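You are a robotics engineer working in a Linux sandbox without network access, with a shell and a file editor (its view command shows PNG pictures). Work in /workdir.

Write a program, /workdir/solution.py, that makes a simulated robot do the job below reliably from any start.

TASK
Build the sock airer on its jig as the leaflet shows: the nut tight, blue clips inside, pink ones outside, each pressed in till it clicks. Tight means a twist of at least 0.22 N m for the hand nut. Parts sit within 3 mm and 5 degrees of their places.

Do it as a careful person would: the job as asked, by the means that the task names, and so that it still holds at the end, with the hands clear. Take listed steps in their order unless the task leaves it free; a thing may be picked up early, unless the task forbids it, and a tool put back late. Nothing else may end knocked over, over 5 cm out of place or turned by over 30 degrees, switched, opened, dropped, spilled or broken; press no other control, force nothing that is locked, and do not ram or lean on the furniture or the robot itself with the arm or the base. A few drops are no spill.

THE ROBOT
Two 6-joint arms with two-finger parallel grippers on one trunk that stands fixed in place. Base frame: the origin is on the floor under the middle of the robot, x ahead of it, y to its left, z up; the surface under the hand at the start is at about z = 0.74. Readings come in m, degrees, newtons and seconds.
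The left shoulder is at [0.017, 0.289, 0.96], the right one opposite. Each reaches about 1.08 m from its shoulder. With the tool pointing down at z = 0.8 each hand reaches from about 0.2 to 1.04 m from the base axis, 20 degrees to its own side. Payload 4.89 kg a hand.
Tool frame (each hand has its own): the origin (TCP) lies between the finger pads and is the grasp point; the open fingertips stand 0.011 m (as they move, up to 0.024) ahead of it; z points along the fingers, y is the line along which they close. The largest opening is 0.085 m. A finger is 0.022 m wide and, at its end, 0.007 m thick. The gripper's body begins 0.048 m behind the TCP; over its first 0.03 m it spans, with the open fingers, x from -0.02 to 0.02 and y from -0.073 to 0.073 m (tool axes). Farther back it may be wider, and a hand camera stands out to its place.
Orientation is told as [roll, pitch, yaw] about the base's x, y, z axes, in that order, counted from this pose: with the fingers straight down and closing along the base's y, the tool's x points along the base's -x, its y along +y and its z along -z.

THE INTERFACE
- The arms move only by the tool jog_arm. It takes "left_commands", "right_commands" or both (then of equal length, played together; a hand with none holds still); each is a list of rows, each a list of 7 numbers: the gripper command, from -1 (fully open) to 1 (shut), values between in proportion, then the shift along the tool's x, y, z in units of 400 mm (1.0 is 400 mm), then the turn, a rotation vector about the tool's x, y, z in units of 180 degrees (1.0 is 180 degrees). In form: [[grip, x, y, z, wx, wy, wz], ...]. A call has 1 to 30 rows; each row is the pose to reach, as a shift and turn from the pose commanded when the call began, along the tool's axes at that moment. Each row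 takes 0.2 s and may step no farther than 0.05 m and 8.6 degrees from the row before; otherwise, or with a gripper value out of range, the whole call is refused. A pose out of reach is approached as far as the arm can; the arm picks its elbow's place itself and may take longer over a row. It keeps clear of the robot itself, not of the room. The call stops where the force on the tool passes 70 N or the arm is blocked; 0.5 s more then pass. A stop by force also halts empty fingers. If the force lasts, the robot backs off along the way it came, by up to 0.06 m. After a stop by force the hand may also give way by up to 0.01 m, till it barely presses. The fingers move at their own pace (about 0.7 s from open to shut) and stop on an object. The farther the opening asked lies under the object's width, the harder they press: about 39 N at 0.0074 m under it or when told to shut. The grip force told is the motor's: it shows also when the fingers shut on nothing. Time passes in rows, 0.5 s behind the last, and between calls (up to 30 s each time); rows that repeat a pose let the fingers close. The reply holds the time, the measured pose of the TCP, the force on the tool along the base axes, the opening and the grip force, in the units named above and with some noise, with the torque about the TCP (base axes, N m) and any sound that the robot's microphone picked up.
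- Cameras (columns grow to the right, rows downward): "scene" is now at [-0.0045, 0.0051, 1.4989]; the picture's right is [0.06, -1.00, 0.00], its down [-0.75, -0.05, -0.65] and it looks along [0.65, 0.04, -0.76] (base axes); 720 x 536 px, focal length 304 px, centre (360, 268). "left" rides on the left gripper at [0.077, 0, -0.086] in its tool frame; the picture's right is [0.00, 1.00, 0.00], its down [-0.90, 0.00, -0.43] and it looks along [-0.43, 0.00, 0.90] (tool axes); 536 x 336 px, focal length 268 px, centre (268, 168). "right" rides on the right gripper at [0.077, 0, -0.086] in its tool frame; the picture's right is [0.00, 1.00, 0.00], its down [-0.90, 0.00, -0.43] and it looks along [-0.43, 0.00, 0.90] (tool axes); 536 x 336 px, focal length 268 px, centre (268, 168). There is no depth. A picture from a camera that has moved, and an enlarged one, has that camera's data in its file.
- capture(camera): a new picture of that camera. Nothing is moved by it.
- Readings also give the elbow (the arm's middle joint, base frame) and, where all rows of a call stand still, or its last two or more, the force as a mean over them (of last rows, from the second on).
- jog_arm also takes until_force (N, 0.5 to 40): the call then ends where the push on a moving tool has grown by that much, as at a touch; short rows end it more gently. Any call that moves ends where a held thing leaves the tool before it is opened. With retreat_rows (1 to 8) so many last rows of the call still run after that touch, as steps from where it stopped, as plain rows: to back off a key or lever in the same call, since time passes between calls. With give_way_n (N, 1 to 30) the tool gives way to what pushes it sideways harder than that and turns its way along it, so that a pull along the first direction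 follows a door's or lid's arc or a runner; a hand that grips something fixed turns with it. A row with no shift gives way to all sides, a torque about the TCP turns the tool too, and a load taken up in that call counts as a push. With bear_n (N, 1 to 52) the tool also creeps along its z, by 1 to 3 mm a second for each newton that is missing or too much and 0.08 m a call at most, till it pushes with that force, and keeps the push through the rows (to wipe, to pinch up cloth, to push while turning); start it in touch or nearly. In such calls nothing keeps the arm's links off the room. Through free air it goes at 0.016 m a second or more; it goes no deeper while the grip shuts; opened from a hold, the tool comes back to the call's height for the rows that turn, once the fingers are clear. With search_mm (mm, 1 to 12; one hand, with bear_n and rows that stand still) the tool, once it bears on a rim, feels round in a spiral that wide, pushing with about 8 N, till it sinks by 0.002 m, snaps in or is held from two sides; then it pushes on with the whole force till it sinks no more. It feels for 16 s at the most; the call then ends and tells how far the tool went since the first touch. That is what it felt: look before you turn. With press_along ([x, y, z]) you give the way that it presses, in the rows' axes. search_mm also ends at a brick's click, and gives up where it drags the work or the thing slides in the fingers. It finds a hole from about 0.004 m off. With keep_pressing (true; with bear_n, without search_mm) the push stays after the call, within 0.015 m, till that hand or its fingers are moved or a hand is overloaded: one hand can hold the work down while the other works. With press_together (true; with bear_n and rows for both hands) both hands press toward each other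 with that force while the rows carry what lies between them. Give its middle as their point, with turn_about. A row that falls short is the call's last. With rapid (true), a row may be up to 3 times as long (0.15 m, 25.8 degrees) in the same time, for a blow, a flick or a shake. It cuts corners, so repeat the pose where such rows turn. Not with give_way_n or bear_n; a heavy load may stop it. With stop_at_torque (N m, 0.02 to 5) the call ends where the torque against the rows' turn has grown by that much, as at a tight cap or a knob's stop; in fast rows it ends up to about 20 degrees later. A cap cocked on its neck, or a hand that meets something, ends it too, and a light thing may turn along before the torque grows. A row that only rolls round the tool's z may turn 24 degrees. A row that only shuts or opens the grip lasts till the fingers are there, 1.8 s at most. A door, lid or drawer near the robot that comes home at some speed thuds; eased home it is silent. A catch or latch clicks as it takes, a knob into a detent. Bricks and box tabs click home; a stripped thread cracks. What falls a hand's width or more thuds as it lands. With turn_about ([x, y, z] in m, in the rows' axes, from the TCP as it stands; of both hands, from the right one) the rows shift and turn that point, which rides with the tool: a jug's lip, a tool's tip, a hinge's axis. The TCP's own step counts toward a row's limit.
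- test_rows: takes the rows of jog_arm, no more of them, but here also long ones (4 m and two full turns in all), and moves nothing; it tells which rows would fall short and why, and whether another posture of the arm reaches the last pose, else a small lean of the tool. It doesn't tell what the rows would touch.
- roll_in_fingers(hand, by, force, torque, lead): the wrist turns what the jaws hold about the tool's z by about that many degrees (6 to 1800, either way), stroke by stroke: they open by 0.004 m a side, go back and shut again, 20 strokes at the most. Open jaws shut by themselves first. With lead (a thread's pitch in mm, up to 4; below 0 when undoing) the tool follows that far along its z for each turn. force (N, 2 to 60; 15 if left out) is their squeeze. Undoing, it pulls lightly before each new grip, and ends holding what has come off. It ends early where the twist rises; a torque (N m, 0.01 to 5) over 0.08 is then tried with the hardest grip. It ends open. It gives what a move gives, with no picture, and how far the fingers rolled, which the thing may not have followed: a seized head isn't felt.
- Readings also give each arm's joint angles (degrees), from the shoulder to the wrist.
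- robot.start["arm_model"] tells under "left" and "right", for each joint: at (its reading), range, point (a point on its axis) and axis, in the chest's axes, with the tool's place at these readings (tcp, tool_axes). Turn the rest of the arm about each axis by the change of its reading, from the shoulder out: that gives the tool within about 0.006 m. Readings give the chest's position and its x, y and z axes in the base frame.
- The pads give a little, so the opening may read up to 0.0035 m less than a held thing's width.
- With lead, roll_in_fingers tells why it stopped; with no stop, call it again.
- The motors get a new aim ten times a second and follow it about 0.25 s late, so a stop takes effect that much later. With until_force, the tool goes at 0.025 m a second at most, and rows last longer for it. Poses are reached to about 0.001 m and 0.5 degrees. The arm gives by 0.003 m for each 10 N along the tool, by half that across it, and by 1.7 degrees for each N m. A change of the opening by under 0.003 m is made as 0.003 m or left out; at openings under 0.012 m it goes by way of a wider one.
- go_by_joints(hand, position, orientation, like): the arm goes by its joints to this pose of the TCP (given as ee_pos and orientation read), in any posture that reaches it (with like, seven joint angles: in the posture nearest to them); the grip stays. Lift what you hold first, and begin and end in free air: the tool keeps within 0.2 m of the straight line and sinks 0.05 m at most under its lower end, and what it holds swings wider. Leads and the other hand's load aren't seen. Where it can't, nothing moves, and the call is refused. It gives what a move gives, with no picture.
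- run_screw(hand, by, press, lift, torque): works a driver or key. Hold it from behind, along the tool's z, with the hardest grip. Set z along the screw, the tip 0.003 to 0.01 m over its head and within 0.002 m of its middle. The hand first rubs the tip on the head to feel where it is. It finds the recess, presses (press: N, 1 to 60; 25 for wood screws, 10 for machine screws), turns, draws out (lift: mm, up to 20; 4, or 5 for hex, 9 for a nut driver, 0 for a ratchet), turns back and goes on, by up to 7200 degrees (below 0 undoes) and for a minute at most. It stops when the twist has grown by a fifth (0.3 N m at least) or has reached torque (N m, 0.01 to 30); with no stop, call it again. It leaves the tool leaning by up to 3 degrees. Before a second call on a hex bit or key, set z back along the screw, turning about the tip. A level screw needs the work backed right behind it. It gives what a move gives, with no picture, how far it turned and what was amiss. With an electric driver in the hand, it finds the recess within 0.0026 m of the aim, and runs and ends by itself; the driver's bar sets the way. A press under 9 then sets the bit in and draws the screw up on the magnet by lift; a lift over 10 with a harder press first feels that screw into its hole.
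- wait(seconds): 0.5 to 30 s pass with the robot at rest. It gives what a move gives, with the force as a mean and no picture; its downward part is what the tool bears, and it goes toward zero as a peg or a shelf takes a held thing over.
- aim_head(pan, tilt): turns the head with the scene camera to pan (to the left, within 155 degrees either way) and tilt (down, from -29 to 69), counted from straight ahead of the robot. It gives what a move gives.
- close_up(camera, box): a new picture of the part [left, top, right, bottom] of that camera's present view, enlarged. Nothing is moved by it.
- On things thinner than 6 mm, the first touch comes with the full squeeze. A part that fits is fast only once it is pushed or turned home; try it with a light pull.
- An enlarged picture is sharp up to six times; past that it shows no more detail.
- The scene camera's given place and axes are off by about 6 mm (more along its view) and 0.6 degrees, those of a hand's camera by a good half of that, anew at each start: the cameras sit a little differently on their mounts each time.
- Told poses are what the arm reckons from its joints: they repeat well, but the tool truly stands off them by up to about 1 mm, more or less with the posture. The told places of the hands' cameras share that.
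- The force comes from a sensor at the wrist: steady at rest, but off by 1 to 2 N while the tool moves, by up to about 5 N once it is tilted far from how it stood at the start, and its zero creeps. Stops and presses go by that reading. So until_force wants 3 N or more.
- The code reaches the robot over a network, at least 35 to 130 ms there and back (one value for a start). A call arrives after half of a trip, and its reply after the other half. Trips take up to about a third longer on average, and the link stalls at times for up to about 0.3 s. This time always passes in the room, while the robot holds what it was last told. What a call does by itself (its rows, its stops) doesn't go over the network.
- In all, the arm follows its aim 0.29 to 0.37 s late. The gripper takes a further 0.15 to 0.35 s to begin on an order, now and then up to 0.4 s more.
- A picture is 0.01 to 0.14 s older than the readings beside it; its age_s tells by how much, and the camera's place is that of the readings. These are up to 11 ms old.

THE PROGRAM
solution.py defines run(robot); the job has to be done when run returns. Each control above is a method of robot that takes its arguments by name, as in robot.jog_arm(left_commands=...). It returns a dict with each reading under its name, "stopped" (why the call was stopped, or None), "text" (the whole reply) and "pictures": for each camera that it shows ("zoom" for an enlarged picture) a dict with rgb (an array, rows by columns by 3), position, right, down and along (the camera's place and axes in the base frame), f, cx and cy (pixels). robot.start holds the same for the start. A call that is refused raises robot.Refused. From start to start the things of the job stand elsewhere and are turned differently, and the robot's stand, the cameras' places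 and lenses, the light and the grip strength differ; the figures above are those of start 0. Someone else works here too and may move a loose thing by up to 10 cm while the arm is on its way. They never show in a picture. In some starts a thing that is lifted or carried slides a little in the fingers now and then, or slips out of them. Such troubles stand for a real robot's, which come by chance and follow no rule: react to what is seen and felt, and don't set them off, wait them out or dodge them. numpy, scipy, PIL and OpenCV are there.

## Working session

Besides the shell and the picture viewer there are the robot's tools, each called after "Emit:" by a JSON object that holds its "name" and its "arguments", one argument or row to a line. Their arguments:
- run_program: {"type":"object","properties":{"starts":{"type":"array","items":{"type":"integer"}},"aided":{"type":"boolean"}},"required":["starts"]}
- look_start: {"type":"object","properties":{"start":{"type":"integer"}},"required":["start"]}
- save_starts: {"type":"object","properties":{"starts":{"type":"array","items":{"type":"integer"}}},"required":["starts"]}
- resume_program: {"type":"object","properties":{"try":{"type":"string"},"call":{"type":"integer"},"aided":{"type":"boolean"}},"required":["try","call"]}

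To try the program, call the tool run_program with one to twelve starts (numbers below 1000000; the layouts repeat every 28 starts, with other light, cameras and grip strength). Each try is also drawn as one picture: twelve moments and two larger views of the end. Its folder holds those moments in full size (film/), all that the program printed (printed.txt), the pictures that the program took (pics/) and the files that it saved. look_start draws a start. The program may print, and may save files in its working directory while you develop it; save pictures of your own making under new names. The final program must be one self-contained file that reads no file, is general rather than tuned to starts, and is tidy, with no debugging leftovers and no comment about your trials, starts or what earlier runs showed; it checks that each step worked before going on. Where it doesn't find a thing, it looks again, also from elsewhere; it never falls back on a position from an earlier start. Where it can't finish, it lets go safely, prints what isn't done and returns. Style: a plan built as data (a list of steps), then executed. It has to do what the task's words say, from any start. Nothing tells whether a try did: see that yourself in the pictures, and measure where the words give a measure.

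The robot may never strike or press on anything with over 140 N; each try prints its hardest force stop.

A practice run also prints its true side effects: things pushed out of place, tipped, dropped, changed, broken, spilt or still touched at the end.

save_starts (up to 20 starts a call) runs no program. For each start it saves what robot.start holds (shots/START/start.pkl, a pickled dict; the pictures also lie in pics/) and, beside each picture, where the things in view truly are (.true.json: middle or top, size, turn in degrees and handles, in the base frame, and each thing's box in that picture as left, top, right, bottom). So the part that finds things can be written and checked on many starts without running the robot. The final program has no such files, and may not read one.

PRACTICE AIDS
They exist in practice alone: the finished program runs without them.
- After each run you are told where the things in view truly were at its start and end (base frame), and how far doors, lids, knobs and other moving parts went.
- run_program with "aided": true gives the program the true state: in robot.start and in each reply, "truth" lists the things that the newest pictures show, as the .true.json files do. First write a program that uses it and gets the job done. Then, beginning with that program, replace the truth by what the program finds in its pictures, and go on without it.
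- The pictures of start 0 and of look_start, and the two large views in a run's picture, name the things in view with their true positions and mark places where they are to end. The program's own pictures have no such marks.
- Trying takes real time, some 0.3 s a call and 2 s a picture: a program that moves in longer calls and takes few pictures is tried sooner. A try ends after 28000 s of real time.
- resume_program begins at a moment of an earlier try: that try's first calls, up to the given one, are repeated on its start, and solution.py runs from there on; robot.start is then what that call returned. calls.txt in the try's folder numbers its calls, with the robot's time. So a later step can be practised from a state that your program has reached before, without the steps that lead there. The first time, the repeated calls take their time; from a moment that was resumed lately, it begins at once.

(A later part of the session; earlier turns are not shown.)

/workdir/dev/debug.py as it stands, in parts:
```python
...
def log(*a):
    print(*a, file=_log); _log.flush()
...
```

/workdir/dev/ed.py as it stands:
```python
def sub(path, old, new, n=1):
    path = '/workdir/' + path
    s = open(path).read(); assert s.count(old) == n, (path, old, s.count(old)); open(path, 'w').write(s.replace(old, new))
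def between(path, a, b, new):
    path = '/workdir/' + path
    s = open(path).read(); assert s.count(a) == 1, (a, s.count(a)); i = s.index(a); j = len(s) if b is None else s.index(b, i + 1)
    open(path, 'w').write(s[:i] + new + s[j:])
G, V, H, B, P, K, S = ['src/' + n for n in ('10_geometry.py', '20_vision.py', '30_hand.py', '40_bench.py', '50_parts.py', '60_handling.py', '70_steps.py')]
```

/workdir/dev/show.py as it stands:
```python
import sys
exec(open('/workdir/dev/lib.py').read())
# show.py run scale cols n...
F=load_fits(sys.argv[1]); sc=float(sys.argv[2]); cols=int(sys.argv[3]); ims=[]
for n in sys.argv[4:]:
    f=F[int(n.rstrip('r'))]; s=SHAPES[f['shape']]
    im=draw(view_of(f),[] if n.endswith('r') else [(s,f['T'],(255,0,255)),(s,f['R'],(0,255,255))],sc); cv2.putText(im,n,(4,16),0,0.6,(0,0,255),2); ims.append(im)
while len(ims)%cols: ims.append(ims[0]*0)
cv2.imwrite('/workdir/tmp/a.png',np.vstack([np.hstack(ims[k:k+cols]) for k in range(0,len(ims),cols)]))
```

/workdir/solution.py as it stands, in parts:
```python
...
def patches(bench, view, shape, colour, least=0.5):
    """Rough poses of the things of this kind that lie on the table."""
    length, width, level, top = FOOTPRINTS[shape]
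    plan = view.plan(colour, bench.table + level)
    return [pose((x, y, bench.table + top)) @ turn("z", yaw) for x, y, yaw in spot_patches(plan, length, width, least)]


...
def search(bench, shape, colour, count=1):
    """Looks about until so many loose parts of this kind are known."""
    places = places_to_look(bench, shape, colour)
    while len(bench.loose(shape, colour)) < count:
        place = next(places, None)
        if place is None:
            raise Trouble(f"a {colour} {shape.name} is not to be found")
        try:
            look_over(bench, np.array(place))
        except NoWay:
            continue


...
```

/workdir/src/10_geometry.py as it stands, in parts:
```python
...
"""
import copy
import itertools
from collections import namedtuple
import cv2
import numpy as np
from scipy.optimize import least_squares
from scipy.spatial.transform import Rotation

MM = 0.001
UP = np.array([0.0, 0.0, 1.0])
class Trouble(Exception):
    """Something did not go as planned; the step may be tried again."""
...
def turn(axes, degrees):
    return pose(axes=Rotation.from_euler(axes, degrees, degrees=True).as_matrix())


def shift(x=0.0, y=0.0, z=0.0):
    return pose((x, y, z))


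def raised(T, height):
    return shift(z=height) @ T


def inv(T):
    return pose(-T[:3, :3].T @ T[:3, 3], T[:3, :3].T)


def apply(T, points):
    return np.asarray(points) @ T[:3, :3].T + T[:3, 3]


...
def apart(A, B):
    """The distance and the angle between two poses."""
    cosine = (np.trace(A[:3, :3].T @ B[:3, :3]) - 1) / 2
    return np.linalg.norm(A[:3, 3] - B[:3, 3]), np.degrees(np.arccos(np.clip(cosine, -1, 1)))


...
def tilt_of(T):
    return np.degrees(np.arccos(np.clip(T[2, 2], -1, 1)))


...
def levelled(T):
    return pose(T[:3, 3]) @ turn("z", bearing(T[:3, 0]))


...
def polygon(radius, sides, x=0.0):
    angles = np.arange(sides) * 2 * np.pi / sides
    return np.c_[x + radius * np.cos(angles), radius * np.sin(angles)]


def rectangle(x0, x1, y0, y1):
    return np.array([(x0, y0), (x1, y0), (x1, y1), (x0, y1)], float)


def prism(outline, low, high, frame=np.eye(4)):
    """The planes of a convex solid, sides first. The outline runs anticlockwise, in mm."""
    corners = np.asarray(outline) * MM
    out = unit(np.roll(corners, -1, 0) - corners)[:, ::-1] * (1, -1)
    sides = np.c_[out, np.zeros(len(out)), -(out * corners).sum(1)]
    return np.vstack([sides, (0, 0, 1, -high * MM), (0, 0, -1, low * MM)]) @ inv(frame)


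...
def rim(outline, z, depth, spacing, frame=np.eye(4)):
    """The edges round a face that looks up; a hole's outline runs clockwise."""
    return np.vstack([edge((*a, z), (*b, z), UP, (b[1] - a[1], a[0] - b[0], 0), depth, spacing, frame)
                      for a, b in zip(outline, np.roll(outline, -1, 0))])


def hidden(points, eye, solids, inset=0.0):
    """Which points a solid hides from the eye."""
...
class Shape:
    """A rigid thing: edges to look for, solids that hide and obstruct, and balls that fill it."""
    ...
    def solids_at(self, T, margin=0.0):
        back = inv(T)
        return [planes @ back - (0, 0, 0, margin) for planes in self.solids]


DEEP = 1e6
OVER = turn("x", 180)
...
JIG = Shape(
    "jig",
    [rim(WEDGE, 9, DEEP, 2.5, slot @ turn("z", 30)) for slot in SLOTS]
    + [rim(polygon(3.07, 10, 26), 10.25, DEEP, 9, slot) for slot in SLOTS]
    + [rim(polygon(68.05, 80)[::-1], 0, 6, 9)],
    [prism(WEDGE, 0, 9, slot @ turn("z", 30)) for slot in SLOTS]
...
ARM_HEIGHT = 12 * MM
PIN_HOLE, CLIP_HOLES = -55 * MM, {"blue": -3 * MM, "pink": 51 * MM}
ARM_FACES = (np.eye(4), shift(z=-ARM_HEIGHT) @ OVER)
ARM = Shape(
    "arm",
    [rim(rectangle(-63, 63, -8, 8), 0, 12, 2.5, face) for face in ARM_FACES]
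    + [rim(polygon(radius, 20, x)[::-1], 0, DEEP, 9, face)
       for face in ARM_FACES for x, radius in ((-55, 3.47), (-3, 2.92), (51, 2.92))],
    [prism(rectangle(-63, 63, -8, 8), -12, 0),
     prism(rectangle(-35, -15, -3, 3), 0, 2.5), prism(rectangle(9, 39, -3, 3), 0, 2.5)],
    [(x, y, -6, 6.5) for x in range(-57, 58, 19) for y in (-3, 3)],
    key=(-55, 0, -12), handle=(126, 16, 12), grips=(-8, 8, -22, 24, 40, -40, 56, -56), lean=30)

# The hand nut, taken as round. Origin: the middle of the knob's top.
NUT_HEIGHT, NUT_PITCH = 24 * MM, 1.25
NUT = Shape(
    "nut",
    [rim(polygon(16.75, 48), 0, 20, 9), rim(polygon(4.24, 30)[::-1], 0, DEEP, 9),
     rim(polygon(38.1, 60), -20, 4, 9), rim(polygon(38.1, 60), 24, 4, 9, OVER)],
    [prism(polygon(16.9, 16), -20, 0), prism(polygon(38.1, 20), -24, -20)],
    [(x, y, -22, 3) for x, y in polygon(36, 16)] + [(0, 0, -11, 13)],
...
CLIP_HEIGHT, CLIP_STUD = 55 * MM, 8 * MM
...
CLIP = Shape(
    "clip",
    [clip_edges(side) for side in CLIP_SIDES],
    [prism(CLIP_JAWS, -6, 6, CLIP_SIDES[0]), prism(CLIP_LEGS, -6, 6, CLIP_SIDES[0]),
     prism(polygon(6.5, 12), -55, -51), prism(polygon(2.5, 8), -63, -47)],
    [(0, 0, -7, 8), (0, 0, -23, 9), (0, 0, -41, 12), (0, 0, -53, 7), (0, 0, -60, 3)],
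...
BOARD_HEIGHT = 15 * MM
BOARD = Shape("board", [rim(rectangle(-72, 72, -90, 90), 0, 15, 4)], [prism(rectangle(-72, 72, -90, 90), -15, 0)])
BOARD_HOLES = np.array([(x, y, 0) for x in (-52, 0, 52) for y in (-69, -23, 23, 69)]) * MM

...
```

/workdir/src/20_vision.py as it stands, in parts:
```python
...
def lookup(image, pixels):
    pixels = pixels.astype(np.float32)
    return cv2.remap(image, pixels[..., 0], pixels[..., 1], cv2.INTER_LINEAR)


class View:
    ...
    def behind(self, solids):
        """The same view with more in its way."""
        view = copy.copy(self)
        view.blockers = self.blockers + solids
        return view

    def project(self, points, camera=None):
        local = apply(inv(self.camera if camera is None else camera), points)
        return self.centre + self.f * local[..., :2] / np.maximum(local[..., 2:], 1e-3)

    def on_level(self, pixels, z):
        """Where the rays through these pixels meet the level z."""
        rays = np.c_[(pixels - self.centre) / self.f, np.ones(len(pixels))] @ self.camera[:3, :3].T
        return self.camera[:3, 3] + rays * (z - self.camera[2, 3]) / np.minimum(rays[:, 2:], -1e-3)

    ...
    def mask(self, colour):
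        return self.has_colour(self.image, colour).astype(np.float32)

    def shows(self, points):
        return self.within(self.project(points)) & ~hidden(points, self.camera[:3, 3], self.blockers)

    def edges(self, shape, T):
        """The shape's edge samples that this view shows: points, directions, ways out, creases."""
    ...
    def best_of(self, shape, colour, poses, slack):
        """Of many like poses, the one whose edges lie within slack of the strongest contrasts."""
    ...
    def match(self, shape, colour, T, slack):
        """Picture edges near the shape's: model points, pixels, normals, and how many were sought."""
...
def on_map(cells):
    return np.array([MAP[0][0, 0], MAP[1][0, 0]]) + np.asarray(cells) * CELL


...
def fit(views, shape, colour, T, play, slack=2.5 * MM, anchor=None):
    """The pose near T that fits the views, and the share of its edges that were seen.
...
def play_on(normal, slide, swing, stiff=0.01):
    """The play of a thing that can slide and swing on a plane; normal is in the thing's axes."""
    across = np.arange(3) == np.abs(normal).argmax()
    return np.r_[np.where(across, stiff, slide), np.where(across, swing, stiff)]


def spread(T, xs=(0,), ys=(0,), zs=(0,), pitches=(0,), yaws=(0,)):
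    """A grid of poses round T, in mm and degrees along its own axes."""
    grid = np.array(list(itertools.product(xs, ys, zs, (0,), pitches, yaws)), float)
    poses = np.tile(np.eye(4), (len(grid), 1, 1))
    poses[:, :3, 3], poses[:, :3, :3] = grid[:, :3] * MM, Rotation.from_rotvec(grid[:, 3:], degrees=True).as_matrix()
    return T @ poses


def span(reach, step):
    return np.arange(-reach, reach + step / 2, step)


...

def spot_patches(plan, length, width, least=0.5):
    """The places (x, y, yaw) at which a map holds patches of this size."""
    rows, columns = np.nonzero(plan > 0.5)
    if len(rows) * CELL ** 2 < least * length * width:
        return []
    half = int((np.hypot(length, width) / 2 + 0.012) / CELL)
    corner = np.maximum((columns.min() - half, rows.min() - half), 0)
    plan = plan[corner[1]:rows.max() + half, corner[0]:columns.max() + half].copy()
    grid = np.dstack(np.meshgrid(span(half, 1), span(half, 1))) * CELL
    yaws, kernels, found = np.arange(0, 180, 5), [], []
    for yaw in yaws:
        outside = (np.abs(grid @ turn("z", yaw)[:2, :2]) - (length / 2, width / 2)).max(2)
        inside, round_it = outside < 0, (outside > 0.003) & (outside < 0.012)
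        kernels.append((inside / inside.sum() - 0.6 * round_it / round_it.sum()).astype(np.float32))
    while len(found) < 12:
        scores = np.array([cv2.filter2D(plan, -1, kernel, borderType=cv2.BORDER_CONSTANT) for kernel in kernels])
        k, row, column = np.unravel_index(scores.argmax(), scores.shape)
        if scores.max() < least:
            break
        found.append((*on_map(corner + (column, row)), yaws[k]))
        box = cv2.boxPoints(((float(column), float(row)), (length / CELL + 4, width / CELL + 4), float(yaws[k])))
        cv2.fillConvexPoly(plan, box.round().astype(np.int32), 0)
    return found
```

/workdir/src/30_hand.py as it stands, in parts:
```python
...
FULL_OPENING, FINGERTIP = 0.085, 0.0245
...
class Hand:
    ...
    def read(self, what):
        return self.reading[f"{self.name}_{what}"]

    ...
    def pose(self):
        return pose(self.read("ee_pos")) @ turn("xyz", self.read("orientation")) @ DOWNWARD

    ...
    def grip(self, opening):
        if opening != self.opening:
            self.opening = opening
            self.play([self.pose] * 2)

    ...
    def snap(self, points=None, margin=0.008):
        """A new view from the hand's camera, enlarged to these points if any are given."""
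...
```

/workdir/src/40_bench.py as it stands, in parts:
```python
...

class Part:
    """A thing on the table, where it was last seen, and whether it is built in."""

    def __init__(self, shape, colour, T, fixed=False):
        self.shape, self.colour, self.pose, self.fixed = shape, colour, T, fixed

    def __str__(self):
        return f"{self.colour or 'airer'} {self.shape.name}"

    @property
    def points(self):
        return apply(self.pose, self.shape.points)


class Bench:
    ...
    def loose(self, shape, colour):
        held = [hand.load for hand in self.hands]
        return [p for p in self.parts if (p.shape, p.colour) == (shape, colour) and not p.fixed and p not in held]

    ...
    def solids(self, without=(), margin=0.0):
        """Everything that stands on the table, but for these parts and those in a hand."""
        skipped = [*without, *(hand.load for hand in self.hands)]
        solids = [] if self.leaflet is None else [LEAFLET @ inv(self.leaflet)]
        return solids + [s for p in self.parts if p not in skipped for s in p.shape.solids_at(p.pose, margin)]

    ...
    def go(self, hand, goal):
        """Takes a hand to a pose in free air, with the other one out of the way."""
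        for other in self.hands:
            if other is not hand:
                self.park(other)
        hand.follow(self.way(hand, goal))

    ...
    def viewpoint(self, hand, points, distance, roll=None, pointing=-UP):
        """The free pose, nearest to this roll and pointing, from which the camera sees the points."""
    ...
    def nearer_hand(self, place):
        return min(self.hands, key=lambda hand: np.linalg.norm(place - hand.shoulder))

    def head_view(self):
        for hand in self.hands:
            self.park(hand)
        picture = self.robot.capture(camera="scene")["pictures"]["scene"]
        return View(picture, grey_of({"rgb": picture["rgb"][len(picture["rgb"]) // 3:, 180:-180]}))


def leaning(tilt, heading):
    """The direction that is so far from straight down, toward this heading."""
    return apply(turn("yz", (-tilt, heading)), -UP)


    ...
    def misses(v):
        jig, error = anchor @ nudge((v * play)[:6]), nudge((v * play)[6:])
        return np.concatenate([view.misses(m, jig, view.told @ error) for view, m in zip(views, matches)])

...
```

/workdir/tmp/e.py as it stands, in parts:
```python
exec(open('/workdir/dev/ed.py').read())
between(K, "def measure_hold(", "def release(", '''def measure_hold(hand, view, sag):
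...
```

```bash
cd /workdir && python - <<'EOF'
exec(open('/workdir/dev/ed.py').read())
sub(G, '''ARM_FACES = (np.eye(4), shift(z=-ARM_HEIGHT) @ OVER)
''', '''ARM_FACES = (np.eye(4), shift(z=-ARM_HEIGHT) @ OVER)
ARM_RIBS = (rectangle(-35, -15, -3, 3), rectangle(9, 39, -3, 3))
''')
sub(G, '''    [prism(rectangle(-63, 63, -8, 8), -12, 0),
     prism(rectangle(-35, -15, -3, 3), 0, 2.5), prism(rectangle(9, 39, -3, 3), 0, 2.5)],
''', '''    [prism(rectangle(-63, 63, -8, 8), -12, 0)] + [prism(rib, 0, 2.5) for rib in ARM_RIBS],
''')
sub(G, '''56, -56), lean=30)
''', '''56, -56), lean=30)
RIBS = Shape("ribs", [rim(rib, 2.5, DEEP, 2.5) for rib in ARM_RIBS], ARM.solids)
''')
sub(G, 'import numpy as np\n', 'import numpy as np\nfrom scipy import ndimage\n')
sub(V, '''def spot_patches(''', '''def spot_blotches(plan):
    """The places at which a map holds something of a part's size, the largest first."""
    solid = cv2.morphologyEx((plan > 0.5).astype(np.uint8), cv2.MORPH_OPEN, np.ones((3, 3)))
    _, _, stats, middles = cv2.connectedComponentsWithStats(solid)
    areas = stats[:, cv2.CC_STAT_AREA]
    return [on_map(middles[k]) for k in np.argsort(-areas)[:10] if 20 < areas[k] < 4000]


def spot_patches(''')
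EOF
cat > src/50_parts.py <<'EOF'
# ---------------------------------------------------------------- finding the parts

COUNTS = {(CLIP, "pink"): 6, (CLIP, "blue"): 6, (NUT, "yellow"): 1, (ARM, "green"): 6}
FOOTPRINTS = {  # length, width and level of the patch that a lying thing makes, and the height of its top
    ARM: (0.124, 0.017, 0.008, ARM_HEIGHT),
    NUT: (0.066, 0.066, 0.004, NUT_HEIGHT),
    BOARD: (0.144, 0.180, 0.014, BOARD_HEIGHT),
}


def patches(bench, view, shape, colour, least=0.5):
    """Rough poses of the things of this kind that lie on the table."""
    length, width, level, top = FOOTPRINTS[shape]
    plan = view.plan(colour, bench.table + level)
    return [pose((x, y, bench.table + top)) @ turn("z", yaw) for x, y, yaw in spot_patches(plan, length, width, least)]


def locate(view, shape, colour, T):
    """From a rough pose, that of a thing which is shifted or turned on its ground, and the share of its edges seen."""
    play = play_on(T[2, :3], 20, 10)
    if shape is BOARD:
        T = view.best_of(shape, colour, spread(T, span(12, 3), span(12, 3), yaws=span(6, 2)), 3 * MM)
    T, _ = fit([view], shape, colour, T, play, 5 * MM)
    guesses = [T]
    if shape is ARM and tilt_of(T) < 1:
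        guesses = [view.best_of(shape, colour, spread(T @ turn("z", yaw), span(45, 1)), 1 * MM) for yaw in (0, 180)]
    return max((fit([view], shape, colour, guess, play) for guess in guesses), key=lambda found: found[1])


def stands_at(view, colour, T):
    """Whether the view shows a clip of this colour at this pose."""
    column = np.array([(x, y, z) for x in (-3, 3) for y in (-3, 0, 3) for z in (-1, -5, -10)]) * MM
    return lookup(view.mask(colour), view.project(apply(T, column))[None]).mean() > 0.5


def look_at(bench, place, distance=0.32, pointing=-UP, reach=None):
    """A hand's view of a place, enlarged to this reach round it if one is given."""
    ring, hand = np.c_[polygon(1, 8), np.zeros(8)], bench.nearer_hand(place)
    bench.go(hand, bench.viewpoint(hand, place + 0.05 * ring, distance, pointing=pointing))
    hand.grip(FULL_OPENING)
    return hand.snap(None if reach is None else place + reach * ring)


def take_stock(bench, view):
    """Adds to the list the parts that a view shows lying ready."""
    view = view.behind(bench.solids([part for part in bench.parts if not part.fixed]))
    for shape, colour in ((ARM, "green"), (NUT, "yellow"), (BOARD, "wood")):
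        found = []
        for T in patches(bench, view, shape, colour):
            T, seen = locate(view, shape, colour, T)
            if seen > 0.55 and view.shows(apply(T, shape.points)).mean() > (0.75 if shape is BOARD else 0.55):
                found.append(Part(shape, colour, T))
        for old in bench.loose(shape, colour):
            same = shape is not ARM and found or any(apart(old.pose, new.pose)[0] < 0.015 for new in found)
            if same or shape is ARM and view.shows(old.points).mean() > 0.9:
                bench.parts.remove(old)
        bench.parts += found
        bench.ground += [point for part in found for point in part.points[:, :2]]
        if shape is BOARD and found:
            bench.parts = [part for part in bench.parts if part.shape is not CLIP]
            bench.parts += [Part(CLIP, tint, T) for T in found[0].pose @ BOARD_SEATS for tint in CLIP_HOLES
                            if stands_at(view, tint, T)]


def accounted_for(bench, colour, margin):
    """Solids round the known parts of this colour."""
    return [solid for part in bench.parts if part.colour == colour for solid in part.shape.solids_at(part.pose, margin)]


def strays(bench, view, colour, margin):
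    """The places, on the table or on the jig, at which a view shows this colour though no known part is there."""
    view, eye = view.behind(bench.solids(bench.parts) + accounted_for(bench, colour, margin)), view.camera[:3, 3]
    for x, y in spot_blotches(view.plan(colour, bench.table + 0.008)):
        place = np.array([[x, y, bench.table + 0.008]])
        if hidden(place, eye, JIG.solids_at(bench.jig.pose))[0]:
            place = view.on_level(view.project(place), bench.jig.pose[2, 3] + 0.008)
        yield place[0]


def carve(bench, views, colour, place):
    """The points of the largest unknown lump round a place that has this colour from all sides."""
    levels = np.arange(bench.table + 0.002, bench.table + 0.16, 0.003) - place[2]
    grid = place + np.stack(np.meshgrid(span(0.1, 0.003), span(0.1, 0.003), levels), -1)
    points, known = grid.reshape(-1, 3), accounted_for(bench, colour, 2 * MM)
    coloured = np.array([lookup(view.mask(colour), view.project(grid.reshape(-1, len(levels), 3))).ravel() > 0.5
                         for view in views])
    votes, likely = np.zeros(len(points)), np.flatnonzero(coloured.sum(0) >= 2)
    for view, has in zip(views, coloured[:, likely]):
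        explained = hidden(view.on_level(view.project(points[likely]), bench.table), view.camera[:3, 3], known)
        votes[likely] += view.shows(points[likely]) * np.where(has, ~explained, -len(views))
    labels, count = ndimage.label((votes >= 2).reshape(grid.shape[:3]), np.ones((3, 3, 3)))
    return grid[labels == np.bincount(labels.ravel())[1:].argmax() + 1] if count else points[:0]


def principal_pose(points):
    """A pose in the middle of the points, with x along their length."""
    axes = np.linalg.svd(points - points.mean(0), full_matrices=False)[2].T
    axes[:, 2] = np.cross(axes[:, 0], axes[:, 1])
    return pose(axes @ np.percentile(points @ axes, (2, 98), axis=0).mean(0), axes)


def ribs_seen(views, T):
    """How much more of an arm's ribs the views show at this pose than a plain face would."""
    matches = [view.match(RIBS, "green", T, 0.3 * MM) for view in views]
    return sum((np.abs(view.misses(found, T)) < 1.5).sum() - 0.28 * found[3] for view, found in zip(views, matches))


def make_out(views, shape, colour, lump):
    """The pose, in any posture, of the part that makes this lump, and the share of its edges seen."""
    seen_as, own, found = principal_pose(lump), inv(principal_pose(shape.edges[:, :3])), []
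    clearest = max(views, key=lambda view: view.shows(lump).sum() * np.ptp(view.project(lump), axis=0).max())
    for end, roll in itertools.product((0, 180), range(0, 180, 30)):
        poses = spread(seen_as @ turn("ZX", (end, roll)), span(30, 1), span(4, 2), span(4, 2)) @ own
        found.append(fit(views, shape, colour, clearest.best_of(shape, colour, poses, 1.5 * MM), [20] * 6, 6 * MM))
    T, seen = max(found, key=lambda each: each[1])
    if shape is ARM:
        T = max((T @ face for face in ARM_FACES), key=lambda T: ribs_seen(views, T))
    return T, seen


def examine(bench, shape, colour, place):
    """Looks at a place from five sides for a part that has come to lie there."""
    views = []
    for tilt, heading in ((0, 0), (35, 0), (35, 90), (35, 180), (35, 270)):
        views.append(look_at(bench, place, 0.26, leaning(tilt, heading), 0.09).behind(bench.solids(margin=1 * MM)))
    lump = carve(bench, views, colour, place)
    T, seen = make_out(views, shape, colour, lump) if len(lump) > 30 else (None, 0)
    if seen > 0.6:
        part = Part(shape, colour, levelled(T) if tilt_of(T) < 3 else T)
        height = T[2, 3] - bench.table - (BOARD_HEIGHT + CLIP_HEIGHT if shape is CLIP else FOOTPRINTS[shape][3])
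        part.fallen = tilt_of(T) >= 3 or abs(height) > 3 * MM
        part.pose = part.pose if part.fallen else raised(part.pose, -height)
        bench.parts.append(part)


def places_to_look(bench, shape, colour):
    """Where a part went missing, where the head sees this colour, then round the jig, then all over the table."""
    level = bench.table + 0.012
    yield from (np.r_[place, level] for place in bench.lost[:2])
    view = bench.head_view()
    if shape is CLIP:
        yield from (T[:3, 3] for T in patches(bench, view.behind(JIG.solids_at(bench.jig.pose)), BOARD, "wood", 0.25)[:2])
    for place in strays(bench, view, colour, 0.015):
        if all(np.linalg.norm(part.points - place, axis=1).min() > 0.025 for part in bench.loose(shape, colour)):
            yield place
    for heading in (0, 50, -50, 100, -100, 150, -150):
        yield apply(pose((*bench.jig.pose[:2, 3], level)) @ turn("z", heading), (0.23, 0, 0))
    yield from np.array(list(itertools.product((0.5, 0.8), (0.5, 0.25, -0.25, -0.5), [level])))


def search(bench, shape, colour, anyhow):
    """Looks about until all parts of this kind are known: lying ready, or anyhow. Returns whether they are."""
    def missing():
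        return sum((part.shape, part.colour) == (shape, colour) for part in bench.parts) < COUNTS[shape, colour]

    places = places_to_look(bench, shape, colour)
    while missing():
        place = next(places, None)
        if place is None:
            return False
        with contextlib.suppress(NoWay):
            view = look_at(bench, place)
            if not anyhow:
                take_stock(bench, view)
            for spot in strays(bench, view, colour, 4 * MM) if anyhow else ():
                if missing():
                    examine(bench, shape, colour, spot)
    return True


def find_parts(bench):
    for shape, colour in COUNTS:
        if not (search(bench, shape, colour, False) or search(bench, shape, colour, True)):
            raise Trouble(f"a {colour} {shape.name} is not to be found")


EOF
python - <<'EOF'
exec(open('/workdir/dev/ed.py').read())
sub(G, 'import copy\n', 'import contextlib\nimport copy\n')
sub(G, 'BOARD_HOLES = np.array([(x, y, 0) for x in (-52, 0, 52) for y in (-69, -23, 23, 69)]) * MM',
       'BOARD_SEATS = np.array([shift(x * MM, y * MM, CLIP_HEIGHT) for x in (-52, 0, 52) for y in (-69, -23, 23, 69)])')
between(B, 'class Part:', '    def __str__', '''class Part:
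    """A thing on the table, where it was last seen, and whether it is built in or lies as it fell."""

    def __init__(self, shape, colour, T, fixed=False):
        self.shape, self.colour, self.pose, self.fixed, self.fallen = shape, colour, T, fixed, False

''')
EOF
```

```text
(no output)
```

```bash
cd /workdir && cat > dev/clips.py <<'EOF'
import glob,re,sys,numpy as np
N=lambda l:np.array(re.findall(r'-?\d+\.\d*',l),float)
for d in sorted(sum((glob.glob('/workdir/runs/'+a) for a in sys.argv[1:]),[])):
    out=''
    for l in open(d+'/log.txt'):
        if l.startswith('CHECKPOINT'):
            if out: print(out)
            out=d[-7:]+' '+l.strip().split(' ',2)[2][4:].replace('clip ','') if 'clip' in l else ''
        if not out: continue
        if l.startswith('PICK -> ['): p=N(l)[:6]; out+=' lean%.0f'%p[4]
        if re.match(r'  fit \d+ clip None',l): out+=' #%s:%s'%(l.split()[1],re.search(r'seen (\S+)',l)[1])
        if l.startswith('MEASURE_HOLD'): m=N(l)[:6]-p; out+=' (x%.1f z%.1f p%.1f)'%(m[0],m[2],m[4])
        if l.startswith('ENGAGE'): out+=' level %.1f'%N(l)[2]
EOF
python dev/clips.py 022_start2 022_start8; grep -n -A40 "fit blue clip 1" runs/021_start1/log.txt | grep -E "fit 1|HOLD|PICK|touch" | cut -c1-150 | head -14
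```

```text
_start2 blue 1 lean12 #140:0.71 #141:0.71 (x-0.2 z-0.1 p-0.2) level 1.4
_start2 blue 2 lean6 #145:0.81 #146:0.81 (x-0.2 z-0.1 p0.6) level 1.7
_start2 blue 3 lean0 #150:0.94 #151:0.94 (x-0.8 z1.0 p-0.2) level 0.3
_start2 blue 4 lean6 #155:0.86 #156:0.86 (x-0.6 z0.4 p0.3) level 0.9
_start2 blue 5 lean0 #160:0.97 #161:0.97 (x-0.8 z0.9 p0.2) level 0.1
_start2 blue 6 lean12 #165:0.78 #166:0.79 (x-0.1 z-0.2 p1.2) level 1.6
_start2 pink 1 lean30 #170:0.92 #171:0.92 (x-3.2 z5.0 p-0.3) #173:0.87 #174:0.88 (x-2.9 z4.6 p-0.2) level -4.3
_start2 pink 2 lean18 #178:0.87 #179:0.65 (x-0.4 z-0.1 p0.0) level 1.3
_start2 pink 3 lean6 #183:0.83 #184:0.83 (x-0.4 z-0.2 p0.2) level 1.5
_start2 pink 4 lean0 #188:0.94 #189:0.94 (x-0.6 z0.3 p0.2) level 0.8
_start2 pink 5 lean6 #193:0.84 #194:0.84 (x-0.6 z0.0 p1.0) level 1.3
_start2 pink 6 lean18 #198:0.76 #199:0.76 (x-0.5 z-0.4 p2.0) #201:0.84 #202:0.84 (x-0.7 z-0.2 p1.0) level 1.8
_start8 blue 1 lean0 #153:0.74 #154:0.74 (x-0.4 z0.3 p0.4) level 1.1
_start8 blue 2 lean0 #158:0.81 #159:0.79 (x-1.0 z0.7 p0.2) level 0.7
_start8 blue 3 lean0
_start8 blue 3 lean0 #165:0.61 #166:0.78 (x-0.8 z3.3 p0.3) level 0.8
_start8 blue 4 lean0 #170:0.95 #171:0.95 (x-0.7 z0.4 p0.3) level 0.9
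_start8 blue 5 lean0 #175:0.91 #176:0.91 (x-0.8 z0.2 p0.7) level 0.9
_start8 blue 6 lean0 #182:0.83 #183:0.83 (x-0.8 z0.3 p0.3) level 0.8
_start8 pink 1 lean0 #187:0.89 #188:0.89 (x-1.1 z1.1 p0.3) level 0.1
_start8 pink 2 lean0 #192:0.91 #193:0.91 (x-1.0 z-0.4 p0.3) level 0.4
_start8 pink 3 lean0 #197:0.71 #198:0.88 (x-0.7 z5.9 p0.2) level 0.4
_start8 pink 4 lean0 #202:0.96 #203:0.96 (x-0.9 z0.3 p0.0) level 0.9
_start8 pink 5 lean0 #207:0.81 #208:0.82 (x-0.5 z0.0 p-0.0) level 1.2
_start8 pink 6 lean-0 #212:0.91 #213:0.91 (x-1.0 z0.6 p-0.4) level 0.3
350-  fit 133 clip blue [695.6 -140.6 809.0 | 0.00 -0.00 18.44] seen 0.86 of 140 f 1087
351-  fit 134 clip blue [695.6 -140.6 809.0 | 0.00 -0.00 18.51] seen 0.86 of 140 f 1087
356-PICK -> [0.0 0.0 3.9 | 0.00 0.00 0.00] key [ 0.05  0.   66.9 ]
358-  fit 135 clip None [793.1 12.5 908.7 | 0.56 -0.02 -28.21] seen 0.81 of 140 f 649
359-MEASURE_HOLD -> [-0.0 -0.2 3.9 | -0.46 0.08 0.01] key [ 0.07  0.28 66.9 ]
360-  fit 136 arm green [796.3 10.5 829.0 | 0.00 -0.00 -28.76] seen 1.00 of 42 f 649
363-    t639.8 l 18 {'until_force': 7} [0.7944, 0.0114, 0.8891] [-0.2, 0.3, -28.7] F [0.5, -0.8, 1.3] w 0.012 30.6 stopped in row 18 (left hand): touc
365-    t642.9 l 30 {'until_force': 18} [0.7944, 0.0118, 0.8881] [-0.2, 0.2, -28.7] F [-0.2, -0.8, 1.6] w 0.012 30.9 heard: snap | stopped in row 13 (
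371-  fit 137 clip blue [711.0 -184.4 809.0 | 0.00 -0.00 18.56] seen 0.99 of 140 f 1075
372-  fit 138 clip blue [711.0 -184.4 809.0 | 0.00 -0.01 18.68] seen 0.97 of 140 f 1075
377-PICK -> [-0.1 0.0 2.5 | 0.00 0.00 0.00] key [-0.09  0.   65.51]
379-  fit 139 clip None [793.3 90.3 907.0 | 0.20 -0.85 30.39] seen 0.81 of 140 f 632
380-MEASURE_HOLD -> [0.2 -0.1 2.5 | -0.20 -0.75 0.01] key [-0.65  0.12 65.5 ]
381-  fit 140 arm green [796.0 91.5 829.0 | -0.00 -0.01 30.23] seen 1.00 of 46 f 632
```

```bash
cd /workdir && awk '/297 fit pink clip 1/,/fit pink clip 2/' runs/022_start2/log.txt | cut -c1-175 | sed -n 9,30p; python dev/show.py 022_start2 0.9 3 170 173 150 >/dev/null; cp tmp/a.png tmp/b.png; python dev/show.py 022_start8 0.9 3 197 198 187; python -c "
import cv2,numpy as np
cv2.imwrite('tmp/a.png',np.vstack([cv2.imread('tmp/b.png'),cv2.imread('tmp/a.png')]))"
```

```text
    t785.7 l 12 {'until_force': 5} [0.8574, -0.1244, 0.8142] [-0.5, 30.3, -163.5] F [0.2, 0.0, 0.9] w 0.0248 0.0 
    t787.5 l 2  [0.8573, -0.1244, 0.8141] [-0.5, 30.3, -163.5] F [0.5, -0.2, 0.7] w 0.012 37.9 
    t788.9 l 3 {'until_force': 15} [0.8574, -0.1243, 0.8283] [-0.5, 30.3, -163.5] F [0.3, -0.1, -1.1] w 0.012 38.0 
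PICK -> [5.5 0.0 9.0 | 0.00 30.00 180.00] key [-26.03   0.    63.55]
    t793.9 l 20  [0.8664, 0.103, 0.92] [-0.1, 29.8, -149.3] F [-0.4, 0.9, 0.5] w 0.012 37.8 
  fit 170 clip None [873.8 108.0 909.0 | -0.81 -0.06 30.72] seen 0.92 of 132 f 1118
  fit 171 clip None [873.8 108.0 909.0 | -0.81 -0.06 30.72] seen 0.92 of 132 f 1118
MEASURE_HOLD -> [2.3 -0.5 14.0 | 0.91 29.74 -179.97] key [-28.93   0.5   68.65]
  fit 172 arm green [845.4 90.9 829.2 | 0.00 -0.00 31.40] seen 0.95 of 44 f 1118
    settle x4 [0.8813, 0.1121, 0.9062] [-0.9, 30.2, -149.1] key err [0.27 0.   0.11] ang 0.49
LINE_UP -> in seat frame [-0.3 -0.0 11.1 | -0.12 -0.46 -0.08] key err [ 0.24 -0.14 11.11]
    t804.0 l 24 {'until_force': 7} [0.8814, 0.112, 0.8903] [-0.9, 30.3, -149.1] F [-0.4, 1.0, 6.1] w 0.012 38.2 
    t805.4 l 3  [0.8811, 0.112, 0.9069] [-1.0, 30.1, -149.1] F [-0.1, 0.3, -0.7] w 0.012 37.9 
    t806.6 l 2  [0.8666, 0.1027, 0.9263] [-1.1, 29.8, -149.3] F [0.6, 0.6, -0.4] w 0.012 38.0 
  fit 173 clip None [873.9 107.9 915.8 | 0.24 -0.06 31.19] seen 0.87 of 132 f 1163
  fit 174 clip None [873.9 107.9 915.7 | 0.26 -0.06 31.19] seen 0.88 of 132 f 1163
MEASURE_HOLD -> [2.6 -0.5 13.6 | 0.75 29.75 -179.94] key [-28.69   0.32  68.27]
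  fit 175 arm green [845.4 91.2 829.2 | 0.00 -0.00 31.17] seen 0.88 of 42 f 1163
    settle x3 [0.8817, 0.1122, 0.906] [-1.1, 29.8, -149.3] key err [-0.05  0.04  0.3 ] ang 0.25
LINE_UP -> in seat frame [-0.1 -0.2 11.3 | 0.24 -0.05 0.02] key err [-0.02  0.06 11.3 ]
    t816.0 l 24 {'until_force': 7} [0.8816, 0.1121, 0.8904] [-1.0, 30.1, -149.2] F [0.4, 0.2, 2.5] w 0.012 37.7 stopped in row 24 (left hand): touch
ENGAGE -> [-0.2 -0.2 -4.3 | 0.15 -0.35 0.07]
```

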